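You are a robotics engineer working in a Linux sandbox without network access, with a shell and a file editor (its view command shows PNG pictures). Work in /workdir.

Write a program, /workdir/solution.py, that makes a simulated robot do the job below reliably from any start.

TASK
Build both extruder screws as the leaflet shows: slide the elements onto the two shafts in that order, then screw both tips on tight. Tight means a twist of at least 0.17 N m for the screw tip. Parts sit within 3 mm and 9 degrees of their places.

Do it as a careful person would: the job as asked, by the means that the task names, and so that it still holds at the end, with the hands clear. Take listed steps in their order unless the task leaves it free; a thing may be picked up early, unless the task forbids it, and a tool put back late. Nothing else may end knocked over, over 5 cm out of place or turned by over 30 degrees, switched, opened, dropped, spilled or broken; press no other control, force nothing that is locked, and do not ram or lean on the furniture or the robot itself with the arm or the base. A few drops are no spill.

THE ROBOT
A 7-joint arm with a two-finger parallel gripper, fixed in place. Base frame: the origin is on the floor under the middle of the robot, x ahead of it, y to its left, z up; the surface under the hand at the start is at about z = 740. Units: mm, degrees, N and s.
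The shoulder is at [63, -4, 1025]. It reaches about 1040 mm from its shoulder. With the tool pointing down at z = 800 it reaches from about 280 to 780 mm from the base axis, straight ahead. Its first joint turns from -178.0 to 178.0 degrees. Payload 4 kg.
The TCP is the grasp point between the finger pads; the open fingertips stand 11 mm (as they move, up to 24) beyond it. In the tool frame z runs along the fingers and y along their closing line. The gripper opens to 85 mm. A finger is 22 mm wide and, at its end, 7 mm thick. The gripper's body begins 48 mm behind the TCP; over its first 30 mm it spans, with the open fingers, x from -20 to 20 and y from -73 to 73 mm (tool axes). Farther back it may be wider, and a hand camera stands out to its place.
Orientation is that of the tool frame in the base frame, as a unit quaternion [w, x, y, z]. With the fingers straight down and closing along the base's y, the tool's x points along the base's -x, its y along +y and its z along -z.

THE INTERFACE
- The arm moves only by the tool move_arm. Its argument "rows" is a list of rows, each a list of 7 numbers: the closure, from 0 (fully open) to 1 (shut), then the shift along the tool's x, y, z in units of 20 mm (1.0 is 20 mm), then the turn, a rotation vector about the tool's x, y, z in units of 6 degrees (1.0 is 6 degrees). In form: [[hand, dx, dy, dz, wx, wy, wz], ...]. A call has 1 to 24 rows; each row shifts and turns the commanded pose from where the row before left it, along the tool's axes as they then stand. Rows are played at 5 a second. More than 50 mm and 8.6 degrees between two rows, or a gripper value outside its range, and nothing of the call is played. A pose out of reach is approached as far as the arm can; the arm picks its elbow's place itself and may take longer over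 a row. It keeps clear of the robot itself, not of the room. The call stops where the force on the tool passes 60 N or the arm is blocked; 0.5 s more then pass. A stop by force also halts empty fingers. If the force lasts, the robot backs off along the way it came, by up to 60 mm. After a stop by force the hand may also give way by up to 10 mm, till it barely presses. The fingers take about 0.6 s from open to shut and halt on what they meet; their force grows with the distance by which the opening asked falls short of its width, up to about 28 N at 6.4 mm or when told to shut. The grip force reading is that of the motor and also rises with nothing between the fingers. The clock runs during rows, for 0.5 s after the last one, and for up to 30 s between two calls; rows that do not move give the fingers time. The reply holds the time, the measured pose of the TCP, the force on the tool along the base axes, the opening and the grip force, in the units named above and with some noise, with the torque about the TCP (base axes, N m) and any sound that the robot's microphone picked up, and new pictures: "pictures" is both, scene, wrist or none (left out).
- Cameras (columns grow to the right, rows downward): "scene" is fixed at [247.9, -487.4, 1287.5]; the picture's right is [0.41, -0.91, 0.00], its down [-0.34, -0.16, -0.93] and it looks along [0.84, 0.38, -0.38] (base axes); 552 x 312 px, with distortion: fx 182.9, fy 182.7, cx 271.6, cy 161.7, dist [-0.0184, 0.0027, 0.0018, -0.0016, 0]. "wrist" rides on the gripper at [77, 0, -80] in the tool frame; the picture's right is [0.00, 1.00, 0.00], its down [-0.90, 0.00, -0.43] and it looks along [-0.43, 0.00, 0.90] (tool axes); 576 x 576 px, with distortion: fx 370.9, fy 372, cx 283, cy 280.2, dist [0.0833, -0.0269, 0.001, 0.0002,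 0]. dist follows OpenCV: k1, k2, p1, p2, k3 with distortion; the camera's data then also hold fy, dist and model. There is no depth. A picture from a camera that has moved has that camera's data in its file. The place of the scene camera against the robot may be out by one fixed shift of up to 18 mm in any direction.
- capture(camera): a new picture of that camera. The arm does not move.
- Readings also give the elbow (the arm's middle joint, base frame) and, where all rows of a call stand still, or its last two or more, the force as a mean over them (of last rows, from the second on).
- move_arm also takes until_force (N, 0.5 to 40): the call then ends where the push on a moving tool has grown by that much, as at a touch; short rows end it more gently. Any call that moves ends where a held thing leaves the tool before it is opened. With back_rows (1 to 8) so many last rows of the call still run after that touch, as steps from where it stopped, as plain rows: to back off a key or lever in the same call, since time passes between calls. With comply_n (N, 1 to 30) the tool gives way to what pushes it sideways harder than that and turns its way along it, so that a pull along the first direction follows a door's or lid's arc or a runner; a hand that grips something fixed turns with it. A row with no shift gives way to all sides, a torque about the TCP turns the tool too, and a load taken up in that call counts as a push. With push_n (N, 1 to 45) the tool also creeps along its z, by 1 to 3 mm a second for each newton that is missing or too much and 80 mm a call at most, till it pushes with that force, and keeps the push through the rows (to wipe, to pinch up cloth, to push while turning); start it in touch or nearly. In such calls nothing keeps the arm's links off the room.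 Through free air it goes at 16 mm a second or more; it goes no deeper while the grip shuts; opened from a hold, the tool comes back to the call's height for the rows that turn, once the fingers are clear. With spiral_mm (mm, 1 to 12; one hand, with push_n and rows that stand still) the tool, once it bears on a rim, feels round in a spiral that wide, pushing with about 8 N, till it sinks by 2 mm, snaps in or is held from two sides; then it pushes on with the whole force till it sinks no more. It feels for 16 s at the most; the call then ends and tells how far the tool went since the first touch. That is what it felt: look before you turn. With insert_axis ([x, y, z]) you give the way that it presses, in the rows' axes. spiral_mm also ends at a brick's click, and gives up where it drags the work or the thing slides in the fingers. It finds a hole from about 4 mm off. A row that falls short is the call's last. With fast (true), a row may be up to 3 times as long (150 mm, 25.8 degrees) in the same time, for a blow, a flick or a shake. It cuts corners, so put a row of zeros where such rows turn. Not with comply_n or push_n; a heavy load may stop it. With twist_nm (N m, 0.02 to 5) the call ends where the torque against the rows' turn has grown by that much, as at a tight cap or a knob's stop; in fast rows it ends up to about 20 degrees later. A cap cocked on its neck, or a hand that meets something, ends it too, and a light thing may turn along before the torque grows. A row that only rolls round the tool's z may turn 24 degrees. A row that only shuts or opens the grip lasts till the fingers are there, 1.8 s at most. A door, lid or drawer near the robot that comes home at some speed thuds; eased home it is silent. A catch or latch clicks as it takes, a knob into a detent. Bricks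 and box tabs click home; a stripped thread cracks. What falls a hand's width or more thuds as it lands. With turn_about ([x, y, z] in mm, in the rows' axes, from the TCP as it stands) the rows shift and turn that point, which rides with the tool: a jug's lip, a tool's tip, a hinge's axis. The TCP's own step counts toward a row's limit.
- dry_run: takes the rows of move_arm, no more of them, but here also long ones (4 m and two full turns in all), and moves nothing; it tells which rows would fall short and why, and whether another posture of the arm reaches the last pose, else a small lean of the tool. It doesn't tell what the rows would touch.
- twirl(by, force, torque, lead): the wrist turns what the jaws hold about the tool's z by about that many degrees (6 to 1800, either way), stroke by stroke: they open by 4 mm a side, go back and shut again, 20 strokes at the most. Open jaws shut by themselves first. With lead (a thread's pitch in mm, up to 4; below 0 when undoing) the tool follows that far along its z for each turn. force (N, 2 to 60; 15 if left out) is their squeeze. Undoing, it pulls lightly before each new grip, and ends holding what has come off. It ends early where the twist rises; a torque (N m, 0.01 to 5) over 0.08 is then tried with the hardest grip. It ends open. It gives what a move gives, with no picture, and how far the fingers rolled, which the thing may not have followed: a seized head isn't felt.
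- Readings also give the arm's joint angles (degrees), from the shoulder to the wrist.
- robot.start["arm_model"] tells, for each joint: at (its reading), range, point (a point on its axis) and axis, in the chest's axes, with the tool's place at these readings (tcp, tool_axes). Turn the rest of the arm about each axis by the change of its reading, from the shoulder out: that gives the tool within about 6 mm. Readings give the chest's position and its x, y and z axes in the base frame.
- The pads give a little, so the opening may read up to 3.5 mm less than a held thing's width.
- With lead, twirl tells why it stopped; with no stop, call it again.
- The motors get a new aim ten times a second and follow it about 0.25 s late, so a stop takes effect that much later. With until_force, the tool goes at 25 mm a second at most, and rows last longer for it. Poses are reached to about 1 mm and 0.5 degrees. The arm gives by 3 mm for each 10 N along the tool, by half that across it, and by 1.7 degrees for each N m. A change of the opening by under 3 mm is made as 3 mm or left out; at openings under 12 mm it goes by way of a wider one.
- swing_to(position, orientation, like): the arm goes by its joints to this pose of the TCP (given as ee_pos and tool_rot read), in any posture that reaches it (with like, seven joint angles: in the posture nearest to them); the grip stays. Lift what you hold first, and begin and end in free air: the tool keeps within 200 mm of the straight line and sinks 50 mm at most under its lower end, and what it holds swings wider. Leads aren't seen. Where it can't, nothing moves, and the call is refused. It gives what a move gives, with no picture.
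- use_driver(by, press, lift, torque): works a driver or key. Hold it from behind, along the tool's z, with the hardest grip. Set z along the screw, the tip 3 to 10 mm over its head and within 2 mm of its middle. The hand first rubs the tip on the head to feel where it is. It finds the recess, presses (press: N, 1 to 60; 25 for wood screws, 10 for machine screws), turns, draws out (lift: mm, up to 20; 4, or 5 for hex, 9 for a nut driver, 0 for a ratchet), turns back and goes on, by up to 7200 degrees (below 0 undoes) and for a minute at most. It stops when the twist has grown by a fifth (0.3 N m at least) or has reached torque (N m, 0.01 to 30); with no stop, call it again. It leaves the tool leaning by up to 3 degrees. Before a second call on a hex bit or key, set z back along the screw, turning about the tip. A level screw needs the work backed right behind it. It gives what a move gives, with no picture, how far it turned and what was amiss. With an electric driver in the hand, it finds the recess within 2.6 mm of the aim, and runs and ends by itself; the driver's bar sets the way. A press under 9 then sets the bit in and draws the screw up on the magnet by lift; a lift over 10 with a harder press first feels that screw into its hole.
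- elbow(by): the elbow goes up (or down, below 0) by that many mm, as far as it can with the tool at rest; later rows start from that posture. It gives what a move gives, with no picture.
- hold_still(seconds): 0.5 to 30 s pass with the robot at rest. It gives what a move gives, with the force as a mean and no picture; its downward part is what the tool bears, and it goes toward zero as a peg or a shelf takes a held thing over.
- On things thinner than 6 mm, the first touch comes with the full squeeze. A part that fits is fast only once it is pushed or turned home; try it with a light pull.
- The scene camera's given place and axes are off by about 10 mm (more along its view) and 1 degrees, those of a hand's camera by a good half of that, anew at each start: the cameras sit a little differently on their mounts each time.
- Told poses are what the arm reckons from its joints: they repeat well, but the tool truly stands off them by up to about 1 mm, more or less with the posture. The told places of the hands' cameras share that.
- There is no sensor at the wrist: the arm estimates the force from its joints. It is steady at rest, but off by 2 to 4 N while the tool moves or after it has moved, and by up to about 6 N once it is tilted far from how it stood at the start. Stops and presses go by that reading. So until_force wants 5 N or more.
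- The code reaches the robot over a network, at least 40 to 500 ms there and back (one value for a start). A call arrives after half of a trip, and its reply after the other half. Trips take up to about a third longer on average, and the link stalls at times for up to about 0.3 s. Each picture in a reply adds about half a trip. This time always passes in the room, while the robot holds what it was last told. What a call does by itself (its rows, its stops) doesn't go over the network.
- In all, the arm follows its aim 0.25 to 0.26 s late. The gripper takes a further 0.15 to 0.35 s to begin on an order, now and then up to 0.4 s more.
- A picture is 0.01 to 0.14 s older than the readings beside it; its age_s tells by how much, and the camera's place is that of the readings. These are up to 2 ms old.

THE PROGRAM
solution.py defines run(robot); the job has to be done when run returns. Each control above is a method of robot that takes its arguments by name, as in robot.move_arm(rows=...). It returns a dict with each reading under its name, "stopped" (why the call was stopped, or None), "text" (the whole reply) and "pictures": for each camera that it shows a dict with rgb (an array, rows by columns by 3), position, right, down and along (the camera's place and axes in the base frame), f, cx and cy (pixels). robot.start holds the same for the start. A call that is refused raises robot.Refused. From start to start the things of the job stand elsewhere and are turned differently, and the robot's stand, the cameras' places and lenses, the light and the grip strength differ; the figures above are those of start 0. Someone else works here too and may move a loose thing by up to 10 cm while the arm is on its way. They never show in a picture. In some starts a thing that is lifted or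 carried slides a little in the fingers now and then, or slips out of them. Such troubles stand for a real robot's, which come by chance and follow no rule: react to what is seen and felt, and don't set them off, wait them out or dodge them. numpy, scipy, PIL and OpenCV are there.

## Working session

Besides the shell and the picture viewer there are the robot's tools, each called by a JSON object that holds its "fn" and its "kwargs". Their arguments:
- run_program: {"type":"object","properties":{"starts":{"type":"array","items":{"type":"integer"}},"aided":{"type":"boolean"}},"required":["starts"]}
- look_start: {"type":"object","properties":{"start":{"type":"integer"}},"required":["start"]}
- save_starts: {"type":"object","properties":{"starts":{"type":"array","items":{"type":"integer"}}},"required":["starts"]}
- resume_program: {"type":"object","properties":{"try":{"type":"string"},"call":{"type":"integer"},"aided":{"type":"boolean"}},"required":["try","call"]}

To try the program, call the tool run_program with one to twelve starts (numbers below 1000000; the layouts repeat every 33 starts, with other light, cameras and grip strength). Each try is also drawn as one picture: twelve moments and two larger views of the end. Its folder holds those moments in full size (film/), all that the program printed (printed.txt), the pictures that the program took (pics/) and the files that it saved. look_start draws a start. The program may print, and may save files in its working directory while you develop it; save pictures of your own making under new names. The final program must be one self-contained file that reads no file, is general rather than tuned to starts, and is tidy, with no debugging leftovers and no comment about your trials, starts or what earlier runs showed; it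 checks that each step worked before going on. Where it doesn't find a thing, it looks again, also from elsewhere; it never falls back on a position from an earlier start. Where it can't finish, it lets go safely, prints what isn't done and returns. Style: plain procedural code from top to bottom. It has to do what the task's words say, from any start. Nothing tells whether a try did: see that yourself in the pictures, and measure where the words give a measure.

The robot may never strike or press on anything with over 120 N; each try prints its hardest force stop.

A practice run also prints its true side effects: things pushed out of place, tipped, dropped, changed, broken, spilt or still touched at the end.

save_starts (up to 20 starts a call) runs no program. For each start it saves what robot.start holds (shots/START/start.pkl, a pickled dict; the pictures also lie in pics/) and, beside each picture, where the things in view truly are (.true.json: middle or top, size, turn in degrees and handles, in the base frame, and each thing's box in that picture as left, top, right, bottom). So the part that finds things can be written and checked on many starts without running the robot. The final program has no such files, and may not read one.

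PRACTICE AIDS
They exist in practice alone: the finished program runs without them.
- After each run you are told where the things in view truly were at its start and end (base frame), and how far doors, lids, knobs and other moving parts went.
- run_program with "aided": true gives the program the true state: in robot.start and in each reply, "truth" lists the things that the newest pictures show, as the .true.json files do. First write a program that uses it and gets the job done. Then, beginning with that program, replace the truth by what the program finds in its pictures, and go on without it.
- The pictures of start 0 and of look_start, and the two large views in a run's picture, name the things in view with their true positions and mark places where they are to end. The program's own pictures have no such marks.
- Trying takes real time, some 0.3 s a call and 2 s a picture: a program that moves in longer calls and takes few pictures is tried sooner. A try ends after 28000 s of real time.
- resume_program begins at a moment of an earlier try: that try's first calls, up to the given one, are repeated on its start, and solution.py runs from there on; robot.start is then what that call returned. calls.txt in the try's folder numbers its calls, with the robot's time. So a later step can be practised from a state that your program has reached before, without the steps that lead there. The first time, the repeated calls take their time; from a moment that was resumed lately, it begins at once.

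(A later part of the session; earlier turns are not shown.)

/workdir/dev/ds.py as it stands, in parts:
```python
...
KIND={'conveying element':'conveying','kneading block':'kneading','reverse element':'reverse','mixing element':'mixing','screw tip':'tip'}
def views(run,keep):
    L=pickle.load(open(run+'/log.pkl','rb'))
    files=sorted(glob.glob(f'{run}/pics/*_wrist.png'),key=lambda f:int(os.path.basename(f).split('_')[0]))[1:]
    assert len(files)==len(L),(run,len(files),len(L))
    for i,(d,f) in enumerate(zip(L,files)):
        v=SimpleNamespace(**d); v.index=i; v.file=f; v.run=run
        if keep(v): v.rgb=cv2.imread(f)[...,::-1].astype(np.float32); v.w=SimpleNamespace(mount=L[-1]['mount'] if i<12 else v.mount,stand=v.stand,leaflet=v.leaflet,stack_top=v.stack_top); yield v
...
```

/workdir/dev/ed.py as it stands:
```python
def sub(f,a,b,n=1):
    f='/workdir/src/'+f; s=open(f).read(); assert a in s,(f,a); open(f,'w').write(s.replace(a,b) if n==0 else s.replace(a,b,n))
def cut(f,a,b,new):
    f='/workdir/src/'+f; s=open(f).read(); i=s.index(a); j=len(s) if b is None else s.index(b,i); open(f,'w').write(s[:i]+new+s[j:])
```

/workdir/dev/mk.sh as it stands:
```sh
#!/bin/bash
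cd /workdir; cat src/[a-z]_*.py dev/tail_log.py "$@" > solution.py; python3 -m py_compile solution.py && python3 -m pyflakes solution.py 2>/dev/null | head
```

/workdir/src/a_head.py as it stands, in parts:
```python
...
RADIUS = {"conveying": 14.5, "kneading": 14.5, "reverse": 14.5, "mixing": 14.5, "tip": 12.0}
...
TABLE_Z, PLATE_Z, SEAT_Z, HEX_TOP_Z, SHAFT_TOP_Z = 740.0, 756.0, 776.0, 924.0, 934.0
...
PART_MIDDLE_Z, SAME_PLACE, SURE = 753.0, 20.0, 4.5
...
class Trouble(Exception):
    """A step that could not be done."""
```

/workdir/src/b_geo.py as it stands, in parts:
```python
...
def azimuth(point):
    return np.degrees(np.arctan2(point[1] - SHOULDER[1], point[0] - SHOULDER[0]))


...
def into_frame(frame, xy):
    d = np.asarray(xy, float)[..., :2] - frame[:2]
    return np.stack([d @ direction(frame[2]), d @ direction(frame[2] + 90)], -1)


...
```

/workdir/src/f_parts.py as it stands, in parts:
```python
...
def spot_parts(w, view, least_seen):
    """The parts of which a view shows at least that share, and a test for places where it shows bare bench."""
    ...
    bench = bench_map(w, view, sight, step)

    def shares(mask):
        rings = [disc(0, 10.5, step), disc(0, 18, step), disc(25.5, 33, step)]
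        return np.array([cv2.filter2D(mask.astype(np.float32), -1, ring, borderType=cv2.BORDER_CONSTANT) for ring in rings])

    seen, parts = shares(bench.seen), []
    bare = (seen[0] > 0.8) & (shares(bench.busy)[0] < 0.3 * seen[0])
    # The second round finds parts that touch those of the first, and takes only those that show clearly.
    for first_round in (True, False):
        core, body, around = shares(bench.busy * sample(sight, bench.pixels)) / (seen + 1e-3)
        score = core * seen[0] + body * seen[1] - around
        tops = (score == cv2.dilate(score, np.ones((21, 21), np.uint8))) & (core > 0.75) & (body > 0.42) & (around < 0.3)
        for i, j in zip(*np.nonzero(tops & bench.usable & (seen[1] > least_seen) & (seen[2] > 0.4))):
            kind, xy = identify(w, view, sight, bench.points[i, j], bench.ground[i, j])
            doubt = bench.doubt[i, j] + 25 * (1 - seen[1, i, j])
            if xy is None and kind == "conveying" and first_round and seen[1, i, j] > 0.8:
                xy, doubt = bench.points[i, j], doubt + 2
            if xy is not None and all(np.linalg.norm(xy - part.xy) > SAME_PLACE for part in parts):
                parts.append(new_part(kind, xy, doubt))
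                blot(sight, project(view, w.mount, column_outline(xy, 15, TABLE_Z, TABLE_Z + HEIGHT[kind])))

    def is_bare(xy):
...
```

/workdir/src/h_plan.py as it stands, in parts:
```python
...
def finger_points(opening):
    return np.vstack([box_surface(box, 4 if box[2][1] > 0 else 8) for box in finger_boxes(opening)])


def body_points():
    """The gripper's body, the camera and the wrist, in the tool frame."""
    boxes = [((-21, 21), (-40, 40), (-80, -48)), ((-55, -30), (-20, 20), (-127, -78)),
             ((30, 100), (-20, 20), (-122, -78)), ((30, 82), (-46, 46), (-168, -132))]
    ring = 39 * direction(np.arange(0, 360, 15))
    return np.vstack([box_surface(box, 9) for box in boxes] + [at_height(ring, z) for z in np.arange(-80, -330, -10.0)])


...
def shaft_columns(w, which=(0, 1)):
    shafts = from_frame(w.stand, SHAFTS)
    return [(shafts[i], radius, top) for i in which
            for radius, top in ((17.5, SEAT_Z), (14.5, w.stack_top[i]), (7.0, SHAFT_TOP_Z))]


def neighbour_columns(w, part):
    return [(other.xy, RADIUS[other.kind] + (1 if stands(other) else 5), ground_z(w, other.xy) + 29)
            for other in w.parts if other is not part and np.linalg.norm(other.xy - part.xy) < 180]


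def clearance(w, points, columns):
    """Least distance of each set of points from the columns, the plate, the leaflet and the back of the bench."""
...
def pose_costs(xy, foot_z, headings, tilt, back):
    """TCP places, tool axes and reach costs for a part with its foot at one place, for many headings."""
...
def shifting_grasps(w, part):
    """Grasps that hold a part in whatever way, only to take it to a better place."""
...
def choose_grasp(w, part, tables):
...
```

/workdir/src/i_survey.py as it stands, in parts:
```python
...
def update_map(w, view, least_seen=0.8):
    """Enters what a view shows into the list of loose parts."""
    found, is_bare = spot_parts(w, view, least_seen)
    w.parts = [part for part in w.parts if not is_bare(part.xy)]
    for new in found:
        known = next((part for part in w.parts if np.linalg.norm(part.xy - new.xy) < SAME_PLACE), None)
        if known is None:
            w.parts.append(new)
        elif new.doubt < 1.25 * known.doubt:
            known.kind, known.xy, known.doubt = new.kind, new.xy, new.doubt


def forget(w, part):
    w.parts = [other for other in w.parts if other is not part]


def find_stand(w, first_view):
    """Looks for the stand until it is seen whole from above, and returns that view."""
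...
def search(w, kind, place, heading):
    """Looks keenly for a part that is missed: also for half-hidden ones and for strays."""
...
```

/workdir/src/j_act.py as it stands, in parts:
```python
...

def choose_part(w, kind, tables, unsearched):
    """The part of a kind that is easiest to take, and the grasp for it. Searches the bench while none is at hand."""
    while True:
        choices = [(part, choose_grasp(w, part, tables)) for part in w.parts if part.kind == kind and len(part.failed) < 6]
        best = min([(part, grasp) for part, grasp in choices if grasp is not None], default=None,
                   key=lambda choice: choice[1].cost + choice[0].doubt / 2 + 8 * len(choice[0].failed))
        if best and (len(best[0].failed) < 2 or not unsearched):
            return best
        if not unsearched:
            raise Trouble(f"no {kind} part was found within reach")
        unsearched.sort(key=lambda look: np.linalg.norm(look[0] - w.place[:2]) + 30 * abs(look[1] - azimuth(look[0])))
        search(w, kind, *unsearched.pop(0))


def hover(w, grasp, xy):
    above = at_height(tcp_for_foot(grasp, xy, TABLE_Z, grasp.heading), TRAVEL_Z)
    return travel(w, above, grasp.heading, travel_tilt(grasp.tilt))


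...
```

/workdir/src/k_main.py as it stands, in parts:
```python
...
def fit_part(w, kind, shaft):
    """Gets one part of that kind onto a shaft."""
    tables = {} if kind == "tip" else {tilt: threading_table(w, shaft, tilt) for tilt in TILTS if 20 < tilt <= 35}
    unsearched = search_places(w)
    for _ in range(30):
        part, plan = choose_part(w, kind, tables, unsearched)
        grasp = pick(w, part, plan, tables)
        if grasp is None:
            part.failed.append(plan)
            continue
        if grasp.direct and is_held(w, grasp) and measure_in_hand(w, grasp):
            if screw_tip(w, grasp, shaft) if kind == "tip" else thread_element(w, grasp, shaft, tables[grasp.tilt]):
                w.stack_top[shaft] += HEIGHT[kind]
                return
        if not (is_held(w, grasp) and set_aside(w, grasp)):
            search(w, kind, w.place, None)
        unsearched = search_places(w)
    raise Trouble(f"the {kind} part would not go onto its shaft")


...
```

View /tmp/o.png

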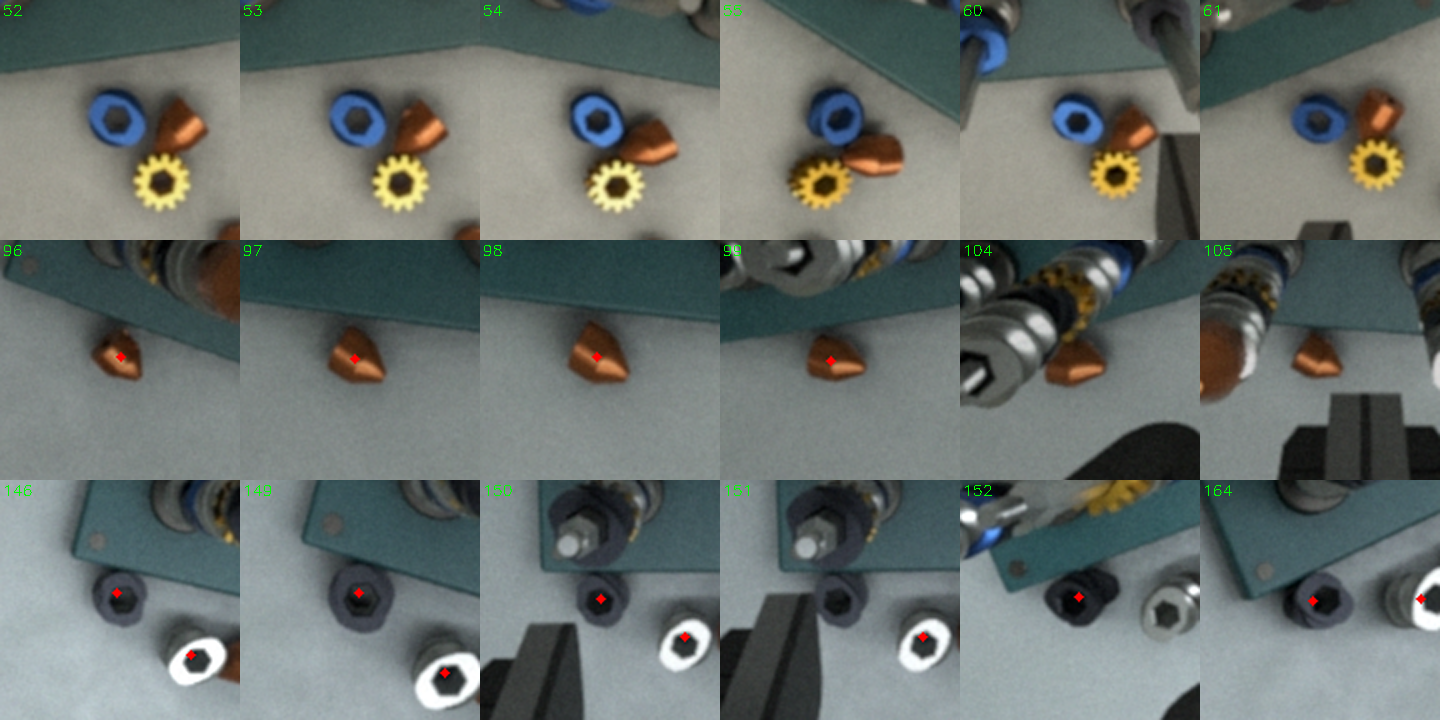

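```bash
cd /workdir; cat > dev/t56.py <<'E'
import sys; sys.path.insert(0,'dev')
from ds import *
for run,xy,idx,kind in (('runs/043_start327',(524,64),98,'tip'),('runs/043_start331',(580,62),148,'kneading')):
    v=next(views(run,lambda v:v.index==idx)); w=v.w
    w.parts,_=spot_parts(w,v,0.55)
    print(w.stand,w.stack_top,[(p.kind,p.xy.round(),round(p.doubt,1)) for p in w.parts],[(KIND[t['name']],t['centre'],t['tilt'],t['yaw']) for t in v.truth if t['name'] in KIND and t['centre'][2]<780])
    part=min(w.parts,key=lambda p:np.linalg.norm(p.xy-xy)); print(into_frame(w.stand,part.xy))
    for askew in (False,True):
        part.askew=askew
        o=sorted(shifting_grasps(w,part),key=lambda o:o.cost)[:4]; print([(round(x.heading),x.tilt,x.back,round(x.cost,1)) for x in o])
    for tilt in (0.,12.,21.,28.,35.,43.):
      for back in (0,8):
        H=azimuth(part.xy)+np.arange(-90,91,15.)
        places,axes,cost=pose_costs(part.xy,TABLE_Z,H,tilt,back)
        cols=shaft_columns(w)+neighbour_columns(w,part)
        f,b=(clearance(w,places[:,None]+p@axes.transpose(0,2,1),cols) for p in (finger_points(2*RADIUS[kind]+19),body_points()))
        print(tilt,back,' '.join('%4.0f/%3.0f/%3.0f'%(c,x,y) for c,x,y in zip(cost,f,b)))
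E
python3 dev/t56.py
```

```text
[589.64881536  50.67003643   0.02580271] [952.0, 924.0] [('tip', array([526.,  66.]), np.float64(2.0))] [('tip', [524.0, 64.0, 752.0], 89, -27.0)]
[-63.90273773  15.67506582]
[(-2, 28.0, np.float64(4.0), np.float64(23.1)), (3, 28.0, np.float64(4.0), np.float64(23.3)), (-7, 28.0, np.float64(4.0), np.float64(24.3)), (8, 28.0, np.float64(4.0), np.float64(24.8))]
[(-2, 28.0, np.float64(4.0), np.float64(23.0)), (3, 28.0, np.float64(4.0), np.float64(23.2)), (-7, 28.0, np.float64(4.0), np.float64(24.4)), (8, 28.0, np.float64(4.0), np.float64(25.0))]
0.0 0    1/-11/ -5    0/-12/-12    0/-11/-10    0/ -7/-10    0/ -2/-11    0/  4/-11    0/  4/-12    0/ -3/-11    0/ -8/-10    0/-11/ -9    0/-12/-10    0/-11/ -0    1/-11/  9
0.0 8    1/-13/ -5    0/-11/ -7    0/ -6/-10    0/ -2/-10    0/  5/ -9    0/ 12/-11    0/ 12/-13    0/  5/-10    0/ -3/-10    0/ -6/ -9    0/ -9/-11    0/-10/ -0    1/-12/  7
12.0 0    1/-14/  6    0/-11/  1    0/ -9/ -6    0/ -8/ -6    0/ -4/ -9    0/  3/ -5    0/  2/-14    0/ -4/-12    0/ -8/-11    0/ -9/ -2    0/-10/-12    0/-10/ -1    1/-11/  7
12.0 8    1/-14/  7    0/-10/  3    0/ -7/  2    0/ -3/  1    0/  3/ -7    0/ 10/  2    0/ 10/-14    0/  3/-12    0/ -3/-11    0/ -7/ -1    0/ -9/ -5    0/-10/ -1    1/-12/  7
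21.0 0    1/-14/  7    0/-10/ 10    0/ -8/  8    0/ -6/  3    1/ -5/  9    1/  1/  2    2/  1/ -8    1/ -5/ -5    1/ -6/ -6    0/ -8/ -1    0/ -9/ 12    0/-10/  4    1/-11/  3
21.0 8    1/-13/  7    0/ -7/ 10    0/ -6/  8    0/ -3/  8    1/  2/ 17    2/  9/  4    2/  9/ -0    2/  2/  3    1/ -4/  1    0/ -6/  2    0/ -8/ 14    0/-10/ 10    1/-12/  1
28.0 0    1/-13/  7    0/ -8/ 10    0/ -7/ 11    1/ -5/ 18    2/ -3/ 17    3/  1/  7    3/  0/  7    3/ -3/ 10    2/ -5/  8    1/ -7/  6    0/ -9/ 14    0/-10/ 10    1/-10/  1
28.0 8    1/-13/  7    0/ -7/ 10    0/ -4/ 15    1/ -3/ 25    2/  2/ 18    3/  9/ 13    4/  8/ 15    3/  1/ 18    2/ -3/ 16    1/ -4/ 13    0/ -7/ 17    0/-10/ 10    1/-12/ -1
35.0 0    1/-13/  7    0/ -9/ 13    0/ -7/ 24    2/ -5/ 27    3/ -2/ 21  inf/  0/ 20  inf/ -0/ 23  inf/ -2/ 26    3/ -5/ 24    2/ -7/ 20    0/ -9/ 21    0/-10/ 10    1/-11/ -6
35.0 8    1/ -9/  7    0/ -7/ 18    0/ -5/ 31    2/ -2/ 29    4/  1/ 26  inf/  8/ 27  inf/  8/ 31  inf/  1/ 34    4/ -2/ 32    2/ -5/ 27    0/ -7/ 21    0/-10/ 10    1/-11/ -6
43.0 0    1/-11/ 13    0/ -9/ 24    0/ -7/ 34    2/ -4/ 33  inf/ -1/ 33  inf/  2/ 36  inf/  2/ 41  inf/ -2/ 44  inf/ -5/ 42    2/ -7/ 35    0/ -9/ 22    0/-10/ 10    1/-11/ -6
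43.0 8    1/ -9/ 16    0/ -6/ 29    0/ -3/ 35    2/ -1/ 37  inf/  2/ 40  inf/  8/ 44  inf/  8/ 49  inf/  2/ 52  inf/ -1/ 50    2/ -4/ 39    0/ -7/ 24    0/-10/ 10    1/-11/ -5
[641.57923994   0.65350146   0.10773767] [898.0, 878.0] [('conveying', array([555.,  26.]), np.float64(5.1)), ('kneading', array([580.,  66.]), np.float64(5.0))] [('conveying', [691.0, 133.0, 753.0], 0, 106.0), ('conveying', [558.0, 16.0, 753.0], 180, -42.0), ('kneading', [580.0, 62.0, 750.0], 0, -102.0), ('tip', [552.0, -38.0, 754.0], 0, -84.0), ('tip', [558.0, -13.0, 750.0], 121, 45.0)]
[-61.48318711  65.161138  ]
[]
[]
0.0 0    1/-12/  0    0/-12/ -2    0/-12/ -4    0/-12/-10    0/ -8/-13    0/ -4/-13    0/  2/ -7    0/ -6/ -2    0/-11/  0    0/-12/  2    0/-12/ 10    0/-12/  9    1/-12/  5
0.0 8    1/-12/  0    0/-12/ -3    0/-10/ -3    0/ -6/-10    0/ -8/-13    0/-10/-12    0/ -4/ -7    0/  2/ -3    0/ -5/  0    0/-10/  0    0/-12/ 10    0/-12/  9    1/-12/  4
12.0 0    1/-12/  6    0/-11/ -4    0/-10/ -4    0/ -8/-12    0/ -8/-12    0/ -5/-13    0/ -0/ -7    0/ -7/ -3    0/ -8/  0    0/-10/  8    0/-11/  7    0/-12/  8    1/-14/  4
12.0 8    1/-11/  6    0/-10/ -4    0/ -8/  2    0/ -7/-13    0/ -8/-12    0/-10/-13    0/ -6/ -7    0/  0/  1    0/ -6/  0    0/ -8/  8    0/-10/  8    0/-12/  6    1/-14/  4
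21.0 0    1/-12/  6    0/-11/ 10    0/ -9/  2    0/ -7/-13    0/ -8/-11    1/ -6/-12    1/ -1/ -7    1/ -5/  7    0/ -7/  7    0/ -9/  8    0/-11/ 11    0/-12/  8    1/-14/  4
21.0 8    1/-11/  9    0/-10/ 15    0/ -7/  2    0/ -6/ -6    0/ -8/ -3    1/-10/ -4    1/ -6/ -5    1/ -1/  7    0/ -5/ 14    0/ -7/  9    0/-10/ 11    0/-12/  9    1/-14/  4
28.0 0    1/-12/ 19    0/-11/ 15    0/ -9/  4    0/ -7/  0    1/ -8/  4    2/ -6/  3    2/ -2/  0    2/ -4/  8    1/ -6/ 19    0/ -9/ 16    0/-11/ 11    0/-12/  9    1/-13/  4
28.0 8    1/-12/ 24    0/ -9/ 15    0/ -7/  8    0/ -6/  8    1/ -8/ 12    2/-10/ 11    2/ -7/  7    2/ -2/ 10    1/ -4/ 19    0/ -6/ 22    0/ -9/ 13    0/-12/ 10    1/-14/  4
35.0 0    1/-13/ 24    0/-12/ 17    0/ -9/ 14    1/ -7/ 16    3/ -8/ 20    4/ -7/ 19    5/ -4/ 15    4/ -4/ 14    3/ -6/ 19    1/ -8/ 26    0/-11/ 19    0/-13/ 10    1/-14/  1
35.0 8    1/-13/ 24    0/-10/ 21    0/ -6/ 21    1/ -6/ 24    3/ -8/ 28    4/-10/ 27    5/ -7/ 23    4/ -4/ 20    3/ -3/ 22    1/ -6/ 26    0/ -9/ 25    0/-13/ 13    1/-14/  0
43.0 0    1/-13/ 27    0/-12/ 28    0/-10/ 30    2/ -7/ 35    5/ -8/ 37  inf/ -7/ 29  inf/ -4/ 22  inf/ -4/ 19    5/ -6/ 19    2/ -9/ 19    0/-12/ 19    0/-13/ 13    1/-13/ -5
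43.0 8    1/-13/ 31    0/-10/ 34    0/ -6/ 38    2/ -5/ 43    5/ -8/ 42  inf/-11/ 34  inf/ -9/ 27  inf/ -5/ 22    5/ -4/ 20    2/ -6/ 19    0/-10/ 19    0/-13/ 18    1/-14/ -5
```

```bash
cd /workdir; grep "DROPPED" runs/043_start327/trace.txt; cat > dev/t57.py <<'E'
import sys; sys.path.insert(0,'dev')
from ds import *
run='runs/043_start327'; xy=np.array([524,64])
for v in views(run,lambda v:v.index>=12 and (v.tag[0]=='pick' and v.tcp[2]>950 or 'search' in v.tag or v.tag[:2]==['look_from_above','survey'])):
    parts,is_bare=spot_parts(v.w,v,0.55 if 'search' in v.tag else .8)
    P=[(p.kind,p.xy.round().tolist(),round(p.doubt,1)) for p in parts if np.linalg.norm(p.xy-xy)<60]
    if P: print(v.index,v.tag[:2],P)
E
python3 dev/t57.py
```

```text
   # DROPPED kneading leaflet [793.  66.] [([778.0, 64.0, 750.0], 0)]
   # DROPPED mixing plate [565. -34.] [([567.0, -30.0, 764.0], 0)]
   # DROPPED tip part [494. -31.] [([524.0, 60.0, 752.0], 90)]
   # DROPPED conveying side [537. -25.] [([501.0, 42.0, 755.0], 90)]
22 ['look_from_above', 'survey'] [('tip', [526.0, 64.0], np.float64(2.8))]
25 ['look_from_above', 'survey'] [('conveying', [503.0, 42.0], np.float64(3.4)), ('tip', [524.0, 65.0], np.float64(1.9))]
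27 ['pick', 'fit_part'] [('conveying', [501.0, 44.0], np.float64(4.3)), ('tip', [526.0, 64.0], np.float64(2.8))]
35 ['pick', 'fit_part'] [('conveying', [497.0, 43.0], np.float64(6.4))]
39 ['pick', 'fit_part'] [('conveying', [495.0, 45.0], np.float64(8.3))]
55 ['pick', 'fit_part'] [('conveying', [512.0, 57.0], np.float64(1.1)), ('tip', [530.0, 69.0], np.float64(4.4))]
64 ['look_from_above', 'search'] [('conveying', [504.0, 42.0], np.float64(3.2)), ('tip', [525.0, 63.0], np.float64(1.6))]
81 ['pick', 'fit_part'] [('tip', [524.0, 63.0], np.float64(2.0))]
85 ['pick', 'fit_part'] [('conveying', [504.0, 44.0], np.float64(2.9)), ('tip', [525.0, 64.0], np.float64(1.4))]
87 ['pick', 'fit_part'] [('tip', [527.0, 66.0], np.float64(4.7))]
96 ['look_from_above', 'search'] [('tip', [526.0, 65.0], np.float64(2.8))]
97 ['look_from_above', 'search'] [('tip', [526.0, 66.0], np.float64(2.5))]
98 ['look_from_above', 'search'] [('tip', [526.0, 66.0], np.float64(2.0))]
99 ['look_from_above', 'search'] [('tip', [525.0, 69.0], np.float64(2.9))]
100 ['look_from_above', 'search'] [('tip', [525.0, 69.0], np.float64(3.2))]
107 ['look_from_above', 'search'] [('tip', [525.0, 66.0], np.float64(2.6))]
108 ['look_from_above', 'search'] [('tip', [527.0, 64.0], np.float64(4.5))]
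116 ['look_from_above', 'search'] [('tip', [526.0, 66.0], np.float64(3.0))]
117 ['look_from_above', 'search'] [('tip', [526.0, 66.0], np.float64(3.3))]
118 ['look_from_above', 'search'] [('tip', [525.0, 66.0], np.float64(2.4))]
119 ['look_from_above', 'search'] [('tip', [525.0, 69.0], np.float64(3.1))]
124 ['look_from_above', 'search'] [('tip', [520.0, 68.0], np.float64(6.2))]
125 ['look_from_above', 'search'] [('tip', [523.0, 67.0], np.float64(3.1))]
126 ['look_from_above', 'search'] [('tip', [523.0, 66.0], np.float64(2.7))]
127 ['look_from_above', 'search'] [('tip', [526.0, 67.0], np.float64(3.4))]
```

```bash
cd /workdir; cp -r src /tmp/src_bak4; cat > dev/e1.py <<'E'
import sys; sys.path.insert(0,'dev')
from ed import *
cut('src/i_survey.py','    for new in found:\n','\n\ndef forget','''    for new in found:
        w.parts.sort(key=lambda part: np.linalg.norm(part.xy - new.xy))
        matches = sum(np.linalg.norm(part.xy - new.xy) < SAME_PLACE for part in w.parts)
        if not matches:
            w.parts.append(new)
            continue
        del w.parts[1:matches]
        known = w.parts[0]
        if new.doubt < 1.25 * known.doubt:
            known.kind, known.xy, known.doubt = new.kind, new.xy, new.doubt
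        elif new.kind != known.kind:
            known.doubt += 0.5
''')
sub('src/f_parts.py','''        tops = (score == cv2.dilate(score, np.ones((21, 21), np.uint8))) & (core > 0.75) & (body > 0.42) & (around < 0.3)
''','''        tops = (score == cv2.dilate(score, np.ones((21, 21), np.uint8))) & (core > 0.75) & (body > 0.42)
        tops &= around < (0.3 if first_round else AROUND)
''')
E
cat dev/ed.py; python3 dev/e1.py; sed -n 1,25p src/i_survey.py; cat > dev/t58.py <<'E'
import sys; sys.path.insert(0,'dev')
import ld
from ds import *
import collections
res=collections.Counter(); extra=[]
runs=sorted(glob.glob('runs/043_*'))[int(sys.argv[1])::2]
for run in runs:
    for v in views(run,lambda v:v.index>=12 and ('search' in v.tag or (v.tag[0]=='pick' and v.tcp[2]>950 and v.index%3==0))):
        ls=0.55 if 'search' in v.tag else .8
        T=[(KIND[t['name']],np.array(t['centre'])) for t in v.truth if t['name'] in KIND and t['centre'][2]<780]
        out={}
        for a in (0.3,0.5):
            spot_parts.__globals__['AROUND']=a
            out[a]=spot_parts(v.w,v,ls)[0]
        for p in out[0.5]:
            new=not any(np.linalg.norm(p.xy-q.xy)<1e-6 for q in out[0.3])
            d,k=min([(np.linalg.norm(c[:2]-p.xy),k) for k,c in T],default=(999,None))
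            r='ok' if d<14 and k==p.kind else 'wrongkind' if d<14 else 'ghost'
            res[new,r]+=1
            if new: print(run,v.index,r,p.kind,p.xy.round(),round(p.doubt,1),round(d,1),k,flush=True)
print(res)
E
(python3 dev/t58.py 0 > /tmp/a0.txt & python3 dev/t58.py 1 > /tmp/a1.txt; wait); tail -n 60 /tmp/a0.txt /tmp/a1.txt | cut -c1-150
```

```text
def sub(f,a,b,n=1):
    f='/workdir/src/'+f; s=open(f).read(); assert a in s,(f,a); open(f,'w').write(s.replace(a,b) if n==0 else s.replace(a,b,n))
def cut(f,a,b,new):
    f='/workdir/src/'+f; s=open(f).read(); i=s.index(a); j=len(s) if b is None else s.index(b,i); open(f,'w').write(s[:i]+new+s[j:])
# ---------------------------------------------------------------- looking round

def update_map(w, view, least_seen=0.8):
    """Enters what a view shows into the list of loose parts."""
    found, is_bare = spot_parts(w, view, least_seen)
    w.parts = [part for part in w.parts if not is_bare(part.xy)]
    for new in found:
        known = next((part for part in w.parts if np.linalg.norm(part.xy - new.xy) < SAME_PLACE), None)
        if known is None:
            w.parts.append(new)
        elif new.doubt < 1.25 * known.doubt:
            known.kind, known.xy, known.doubt = new.kind, new.xy, new.doubt


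def forget(w, part):
    w.parts = [other for other in w.parts if other is not part]


def find_stand(w, first_view):
    """Looks for the stand until it is seen whole from above, and returns that view."""
    guess, _ = spot_plate(w, first_view)
    targets = [SHOULDER[:2] + 560 * direction(angle) for angle in (0, 35, 70, -35, -70)]
    while guess is not None or targets:
        for _ in range(3):
            view = look_from_above(w, targets.pop(0) if guess is None else guess[:2], by_joints=True)
==> /tmp/a0.txt <==
Counter({(False, 'ok'): 456, (False, 'ghost'): 22})

==> /tmp/a1.txt <==
Counter({(False, 'ok'): 403, (False, 'ghost'): 13})Traceback (most recent call last):
  File "/workdir/dev/e1.py", line 3, in <module>
    cut('src/i_survey.py','    for new in found:\n','\n\ndef forget','''    for new in found:
    ~~~^^^^^^^^^^^^^^^^^^^^^^^^^^^^^^^^^^^^^^^^^^^^^^^^^^^^^^^^^^^^^^^^^^^^^^^^^^^^^^^^^^^^^^
            w.parts.sort(key=lambda part: np.linalg.norm(part.xy - new.xy))
            ^^^^^^^^^^^^^^^^^^^^^^^^^^^^^^^^^^^^^^^^^^^^^^^^^^^^^^^^^^^^^^^
    ...<9 lines>...
                known.doubt += 0.5
                ^^^^^^^^^^^^^^^^^^
    ''')
    ^^^^
  File "/workdir/dev/ed.py", line 4, in cut
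    f='/workdir/src/'+f; s=open(f).read(); i=s.index(a); j=len(s) if b is None else s.index(b,i); open(f,'w').write(s[:i]+new+s[j:])
                           ~~~~^^^
FileNotFoundError: [Errno 2] No such file or directory: '/workdir/src/src/i_survey.py'
```

```bash
cd /workdir; sed -i "s#'src/#'#" dev/e1.py; python3 dev/e1.py; grep -n AROUND src/*.py;  (python3 dev/t58.py 0 > /tmp/a0.txt & python3 dev/t58.py 1 > /tmp/a1.txt; wait); tail -n 45 /tmp/a0.txt /tmp/a1.txt | cut -c1-150
```

```text
src/f_parts.py:199:        tops &= around < (0.3 if first_round else AROUND)
==> /tmp/a0.txt <==
runs/043_start331 98 ok kneading [535.  -8.] 1.1 5.5 kneading
runs/043_start331 98 ok tip [556. -29.] 1.2 10.5 tip
runs/043_start331 98 ok conveying [558.  16.] 1.2 0.3 conveying
runs/043_start331 99 ok kneading [541.  -3.] 1.9 12.2 kneading
runs/043_start331 99 ok tip [559. -26.] 2.0 12.6 tip
runs/043_start331 99 ok conveying [560.  17.] 1.7 1.6 conveying
runs/043_start331 105 ok kneading [537.  -7.] 1.7 6.9 kneading
runs/043_start331 105 ok tip [560. -25.] 1.6 12.1 tip
runs/043_start331 105 ok conveying [559.  16.] 1.6 1.4 conveying
runs/043_start331 106 ok kneading [537.  -7.] 1.7 6.9 kneading
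runs/043_start331 106 ok tip [559. -29.] 1.6 11.1 tip
runs/043_start331 106 ok conveying [559.  16.] 1.6 1.2 conveying
runs/043_start331 107 ok kneading [534.  -8.] 1.8 4.3 kneading
runs/043_start331 107 ok tip [557. -32.] 1.6 8.3 tip
runs/043_start331 107 ok conveying [559.  16.] 1.9 1.1 conveying
runs/043_start331 109 ok kneading [535.  -9.] 2.4 5.4 kneading
runs/043_start331 109 ok tip [553. -35.] 2.3 3.3 tip
runs/043_start331 116 ghost kneading [ 268. -335.] 2.1 410.9 tip
runs/043_start331 118 ok kneading [535.  -8.] 1.1 4.8 kneading
runs/043_start331 118 ok tip [557. -27.] 1.2 11.8 tip
runs/043_start331 118 ok conveying [559.  16.] 1.2 0.6 conveying
runs/043_start331 119 ok kneading [535.  -8.] 1.1 5.6 kneading
runs/043_start331 119 ok tip [557. -29.] 1.2 10.5 tip
runs/043_start331 119 ok conveying [559.  16.] 1.1 1.0 conveying
runs/043_start331 120 ok kneading [534.  -8.] 1.8 4.2 kneading
runs/043_start331 120 ok tip [557. -32.] 1.6 7.8 tip
runs/043_start331 120 ok conveying [559.  16.] 1.9 1.4 conveying
runs/043_start331 121 ok kneading [534.  -9.] 2.1 3.7 kneading
runs/043_start331 121 ok tip [557. -35.] 1.9 5.9 tip
runs/043_start331 121 ok conveying [559.  15.] 2.2 1.8 conveying
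runs/043_start331 122 ok tip [559. -24.] 2.3 11.0 tip
runs/043_start331 122 ok conveying [559.  16.] 1.6 1.4 conveying
runs/043_start331 123 ok conveying [559.  16.] 1.6 1.3 conveying
runs/043_start331 124 ok kneading [539.  -2.] 1.9 11.6 kneading
runs/043_start331 124 ok tip [558. -28.] 2.0 11.8 tip
runs/043_start331 124 ok conveying [559.  16.] 1.7 1.4 conveying
runs/043_start331 125 ok kneading [538.  -2.] 2.2 10.7 kneading
runs/043_start331 125 ok tip [557. -27.] 2.3 11.7 tip
runs/043_start331 125 ok conveying [559.  17.] 2.0 1.4 conveying
runs/043_start331 132 ok kneading [536.  -7.] 1.0 6.0 kneading
runs/043_start331 132 ok tip [557. -29.] 1.0 10.4 tip
runs/043_start331 132 ok conveying [559.  16.] 1.0 1.1 conveying
runs/043_start331 138 ok tip [561.  -9.] 1.4 5.2 tip
runs/043_start331 172 ghost kneading [ 268. -336.] 2.1 411.3 tip
Counter({(False, 'ok'): 456, (True, 'ok'): 61, (True, 'ghost'): 31, (False, 'ghost'): 22})

==> /tmp/a1.txt <==
runs/043_start324 54 ok reverse [465. -49.] 1.8 0.8 reverse
runs/043_start324 55 ok mixing [432. -67.] 2.5 2.9 mixing
runs/043_start324 55 ok tip [458. -82.] 2.6 3.3 tip
runs/043_start324 55 ok reverse [465. -49.] 2.4 1.5 reverse
runs/043_start324 58 ghost mixing [876. 305.] 2.5 269.3 conveying
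runs/043_start324 60 ok mixing [431. -69.] 2.0 1.4 mixing
runs/043_start324 60 ok reverse [464. -49.] 1.9 1.5 reverse
runs/043_start324 61 ok mixing [434. -69.] 1.8 3.7 mixing
runs/043_start324 61 ok tip [458. -80.] 1.7 2.6 tip
runs/043_start324 61 ok reverse [466. -47.] 1.8 2.9 reverse
runs/043_start324 62 ok mixing [433. -68.] 2.2 3.0 mixing
runs/043_start324 62 ok tip [458. -79.] 2.2 2.8 tip
runs/043_start324 62 ok reverse [467. -45.] 2.3 5.3 reverse
runs/043_start324 67 ok mixing [431. -69.] 2.2 0.7 mixing
runs/043_start324 67 ok reverse [464. -48.] 2.0 1.8 reverse
runs/043_start324 68 ok mixing [432. -69.] 2.0 1.8 mixing
runs/043_start324 68 ok tip [457. -81.] 1.9 1.9 tip
runs/043_start324 68 ok reverse [465. -49.] 1.8 1.4 reverse
runs/043_start324 69 ok mixing [435. -68.] 1.9 4.9 mixing
runs/043_start324 69 ok tip [457. -82.] 1.9 3.1 tip
runs/043_start324 69 ok reverse [465. -49.] 1.7 0.9 reverse
runs/043_start324 72 ok mixing [433. -69.] 1.5 3.3 mixing
runs/043_start324 72 ok tip [457. -80.] 1.4 1.8 tip
runs/043_start324 72 ok reverse [465. -49.] 1.3 1.5 reverse
runs/043_start324 73 ok mixing [433. -69.] 1.5 3.0 mixing
runs/043_start324 73 ok tip [457. -81.] 1.4 1.9 tip
runs/043_start324 73 ok reverse [466. -48.] 1.3 1.6 reverse
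runs/043_start324 74 ok mixing [433. -68.] 1.8 2.8 mixing
runs/043_start324 74 ok tip [457. -80.] 1.7 2.3 tip
runs/043_start324 74 ok reverse [466. -47.] 1.8 2.9 reverse
runs/043_start324 75 ok mixing [433. -70.] 2.2 3.0 mixing
runs/043_start324 79 ok mixing [433. -68.] 2.4 3.0 mixing
runs/043_start324 79 ok tip [459. -81.] 2.2 3.9 tip
runs/043_start324 79 ok reverse [466. -47.] 2.3 2.9 reverse
runs/043_start324 81 ok mixing [436. -67.] 2.5 5.9 mixing
runs/043_start324 81 ok reverse [465. -49.] 2.7 1.0 reverse
runs/043_start324 81 ghost mixing [878. 289.] 2.2 260.2 conveying
runs/043_start327 39 ghost mixing [221. 124.] 2.4 232.4 conveying
runs/043_start327 97 ghost mixing [224. 115.] 3.6 304.2 tip
runs/043_start327 102 ghost mixing [ 210. -436.] 2.6 590.5 tip
runs/043_start327 120 ghost mixing [ 223. -355.] 3.3 515.6 tip
runs/043_start7 21 ghost mixing [980. 315.] 2.1 240.5 kneading
runs/043_start7 21 ghost mixing [984. 282.] 2.2 242.8 kneading
runs/043_start7 27 ghost mixing [979. 292.] 2.3 217.4 kneading
Counter({(False, 'ok'): 403, (True, 'ok'): 57, (False, 'ghost'): 13, (True, 'ghost'): 12})
```

```bash
cd /workdir; grep -h ghost /tmp/a0.txt /tmp/a1.txt | cut -c1-120
```

```text
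runs/043_start30 12 ghost mixing [926. 402.] 2.3 259.5 kneading
runs/043_start30 12 ghost mixing [936. 380.] 2.3 261.4 kneading
runs/043_start30 96 ghost mixing [223. 161.] 4.8 240.8 conveying
runs/043_start320 105 ghost mixing [ 931. -380.] 1.9 198.4 tip
runs/043_start320 105 ghost mixing [ 945. -358.] 2.0 211.4 tip
runs/043_start320 105 ghost mixing [1001. -292.] 2.4 275.4 tip
runs/043_start323 85 ghost mixing [ 155. -534.] 2.9 529.2 tip
runs/043_start326 70 ghost mixing [ 273. -225.] 2.6 260.3 kneading
runs/043_start326 71 ghost mixing [272. 127.] 2.6 209.5 tip
runs/043_start326 71 ghost mixing [ 276. -106.] 5.6 227.5 kneading
runs/043_start329 15 ghost mixing [985. 386.] 2.5 179.8 conveying
runs/043_start329 48 ghost mixing [272. 232.] 2.6 313.7 kneading
runs/043_start329 54 ghost mixing [277.  99.] 4.7 255.5 conveying
runs/043_start329 71 ghost mixing [274. 110.] 2.3 197.6 conveying
runs/043_start329 75 ghost mixing [ 254. -447.] 4.7 453.4 kneading
runs/043_start329 75 ghost kneading [ 270. -158.] 2.1 268.6 conveying
runs/043_start329 78 ghost mixing [ 272. -293.] 2.0 344.0 kneading
runs/043_start329 79 ghost mixing [ 270. -473.] 6.2 461.7 kneading
runs/043_start329 84 ghost mixing [267.  95.] 2.4 198.9 conveying
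runs/043_start329 84 ghost mixing [267. 301.] 1.8 326.8 conveying
runs/043_start329 84 ghost conveying [282. 249.] 1.8 276.8 conveying
runs/043_start329 87 ghost kneading [272. 265.] 2.4 295.2 conveying
runs/043_start329 89 ghost mixing [268. 298.] 1.8 323.6 conveying
runs/043_start329 89 ghost mixing [267. 558.] 2.4 556.8 conveying
runs/043_start329 89 ghost mixing [269.  91.] 2.3 196.2 conveying
runs/043_start329 91 ghost mixing [267. 277.] 2.4 307.9 conveying
runs/043_start329 91 ghost mixing [267. 440.] 1.9 447.7 conveying
runs/043_start329 96 ghost kneading [ 270. -155.] 2.1 266.4 conveying
runs/043_start331 15 ghost mixing [979. 342.] 2.2 254.7 reverse
runs/043_start331 116 ghost kneading [ 268. -335.] 2.1 410.9 tip
runs/043_start331 172 ghost kneading [ 268. -336.] 2.1 411.3 tip
Counter({(False, 'ok'): 456, (True, 'ok'): 61, (True, 'ghost'): 31, (False, 'ghost'): 22})
runs/043_start318 12 ghost mixing [224. 180.] 2.3 172.8 tip
runs/043_start321 18 ghost mixing [880. 336.] 2.2 253.0 conveying
runs/043_start321 18 ghost mixing [879. 363.] 2.3 258.5 conveying
runs/043_start324 58 ghost mixing [876. 305.] 2.5 269.3 conveying
runs/043_start324 81 ghost mixing [878. 289.] 2.2 260.2 conveying
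runs/043_start327 39 ghost mixing [221. 124.] 2.4 232.4 conveying
runs/043_start327 97 ghost mixing [224. 115.] 3.6 304.2 tip
runs/043_start327 102 ghost mixing [ 210. -436.] 2.6 590.5 tip
runs/043_start327 120 ghost mixing [ 223. -355.] 3.3 515.6 tip
runs/043_start7 21 ghost mixing [980. 315.] 2.1 240.5 kneading
runs/043_start7 21 ghost mixing [984. 282.] 2.2 242.8 kneading
runs/043_start7 27 ghost mixing [979. 292.] 2.3 217.4 kneading
Counter({(False, 'ok'): 403, (True, 'ok'): 57, (False, 'ghost'): 13, (True, 'ghost'): 12})
```

```bash
cd /workdir; cat > dev/e1.py <<'E'
import sys; sys.path.insert(0,'dev')
from ed import *
sub('f_parts.py','''    # The second round finds parts that touch those of the first, and takes only those that show clearly.
    for first_round in (True, False):
''','''    inland = np.abs(into_frame(w.stand, bench.points)[..., 0]) < 220
    # The second round finds parts that touch others, and takes only those that show clearly.
    for first_round, most_around in ((True, 0.3), (False, np.where(inland, 0.5, 0.3))):
''')
sub('f_parts.py','''        tops = (score == cv2.dilate(score, np.ones((21, 21), np.uint8))) & (core > 0.75) & (body > 0.42)
        tops &= around < (0.3 if first_round else AROUND)
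''','''        tops = score == cv2.dilate(score, np.ones((21, 21), np.uint8))
        tops &= (core > 0.75) & (body > 0.42) & (around < most_around)
''')
cut('j_act.py','def choose_part','\n\ndef hover','''def easiest(w, parts, tables):
    """The one of some parts that is easiest to take and the grasp for it, or None if none can be taken."""
    choices = [(part, choose_grasp(w, part, tables)) for part in parts if len(part.failed) < 6]
    return min([(part, grasp) for part, grasp in choices if grasp is not None], default=None,
               key=lambda choice: choice[1].cost + choice[0].doubt / 2 + 8 * len(choice[0].failed))


def choose_part(w, kind, tables, unsearched):
    """A part of that kind, or else one that hems such a part in, with its grasp. Searches while none is at hand."""
    while True:
        wanted = [part for part in w.parts if part.kind == kind and len(part.failed) < 6]
        in_the_way = [other for other in w.parts if any(np.linalg.norm(other.xy - part.xy) < 65 for part in wanted)]
        best = easiest(w, wanted, tables) or easiest(w, in_the_way, tables)
        if best and (len(best[0].failed) < 2 or not unsearched):
            return best
        if not unsearched:
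            raise Trouble(f"no {kind} part was found within reach")
        unsearched.sort(key=lambda look: np.linalg.norm(look[0] - w.place[:2]) + 30 * abs(look[1] - azimuth(look[0])))
        search(w, kind, *unsearched.pop(0))
''')
sub('k_main.py','if grasp.direct and is_held','if grasp.kind == kind and grasp.direct and is_held')
E
python3 dev/e1.py; dev/mk.sh dev/e_drop.py; echo ok
```

```text
ok
```

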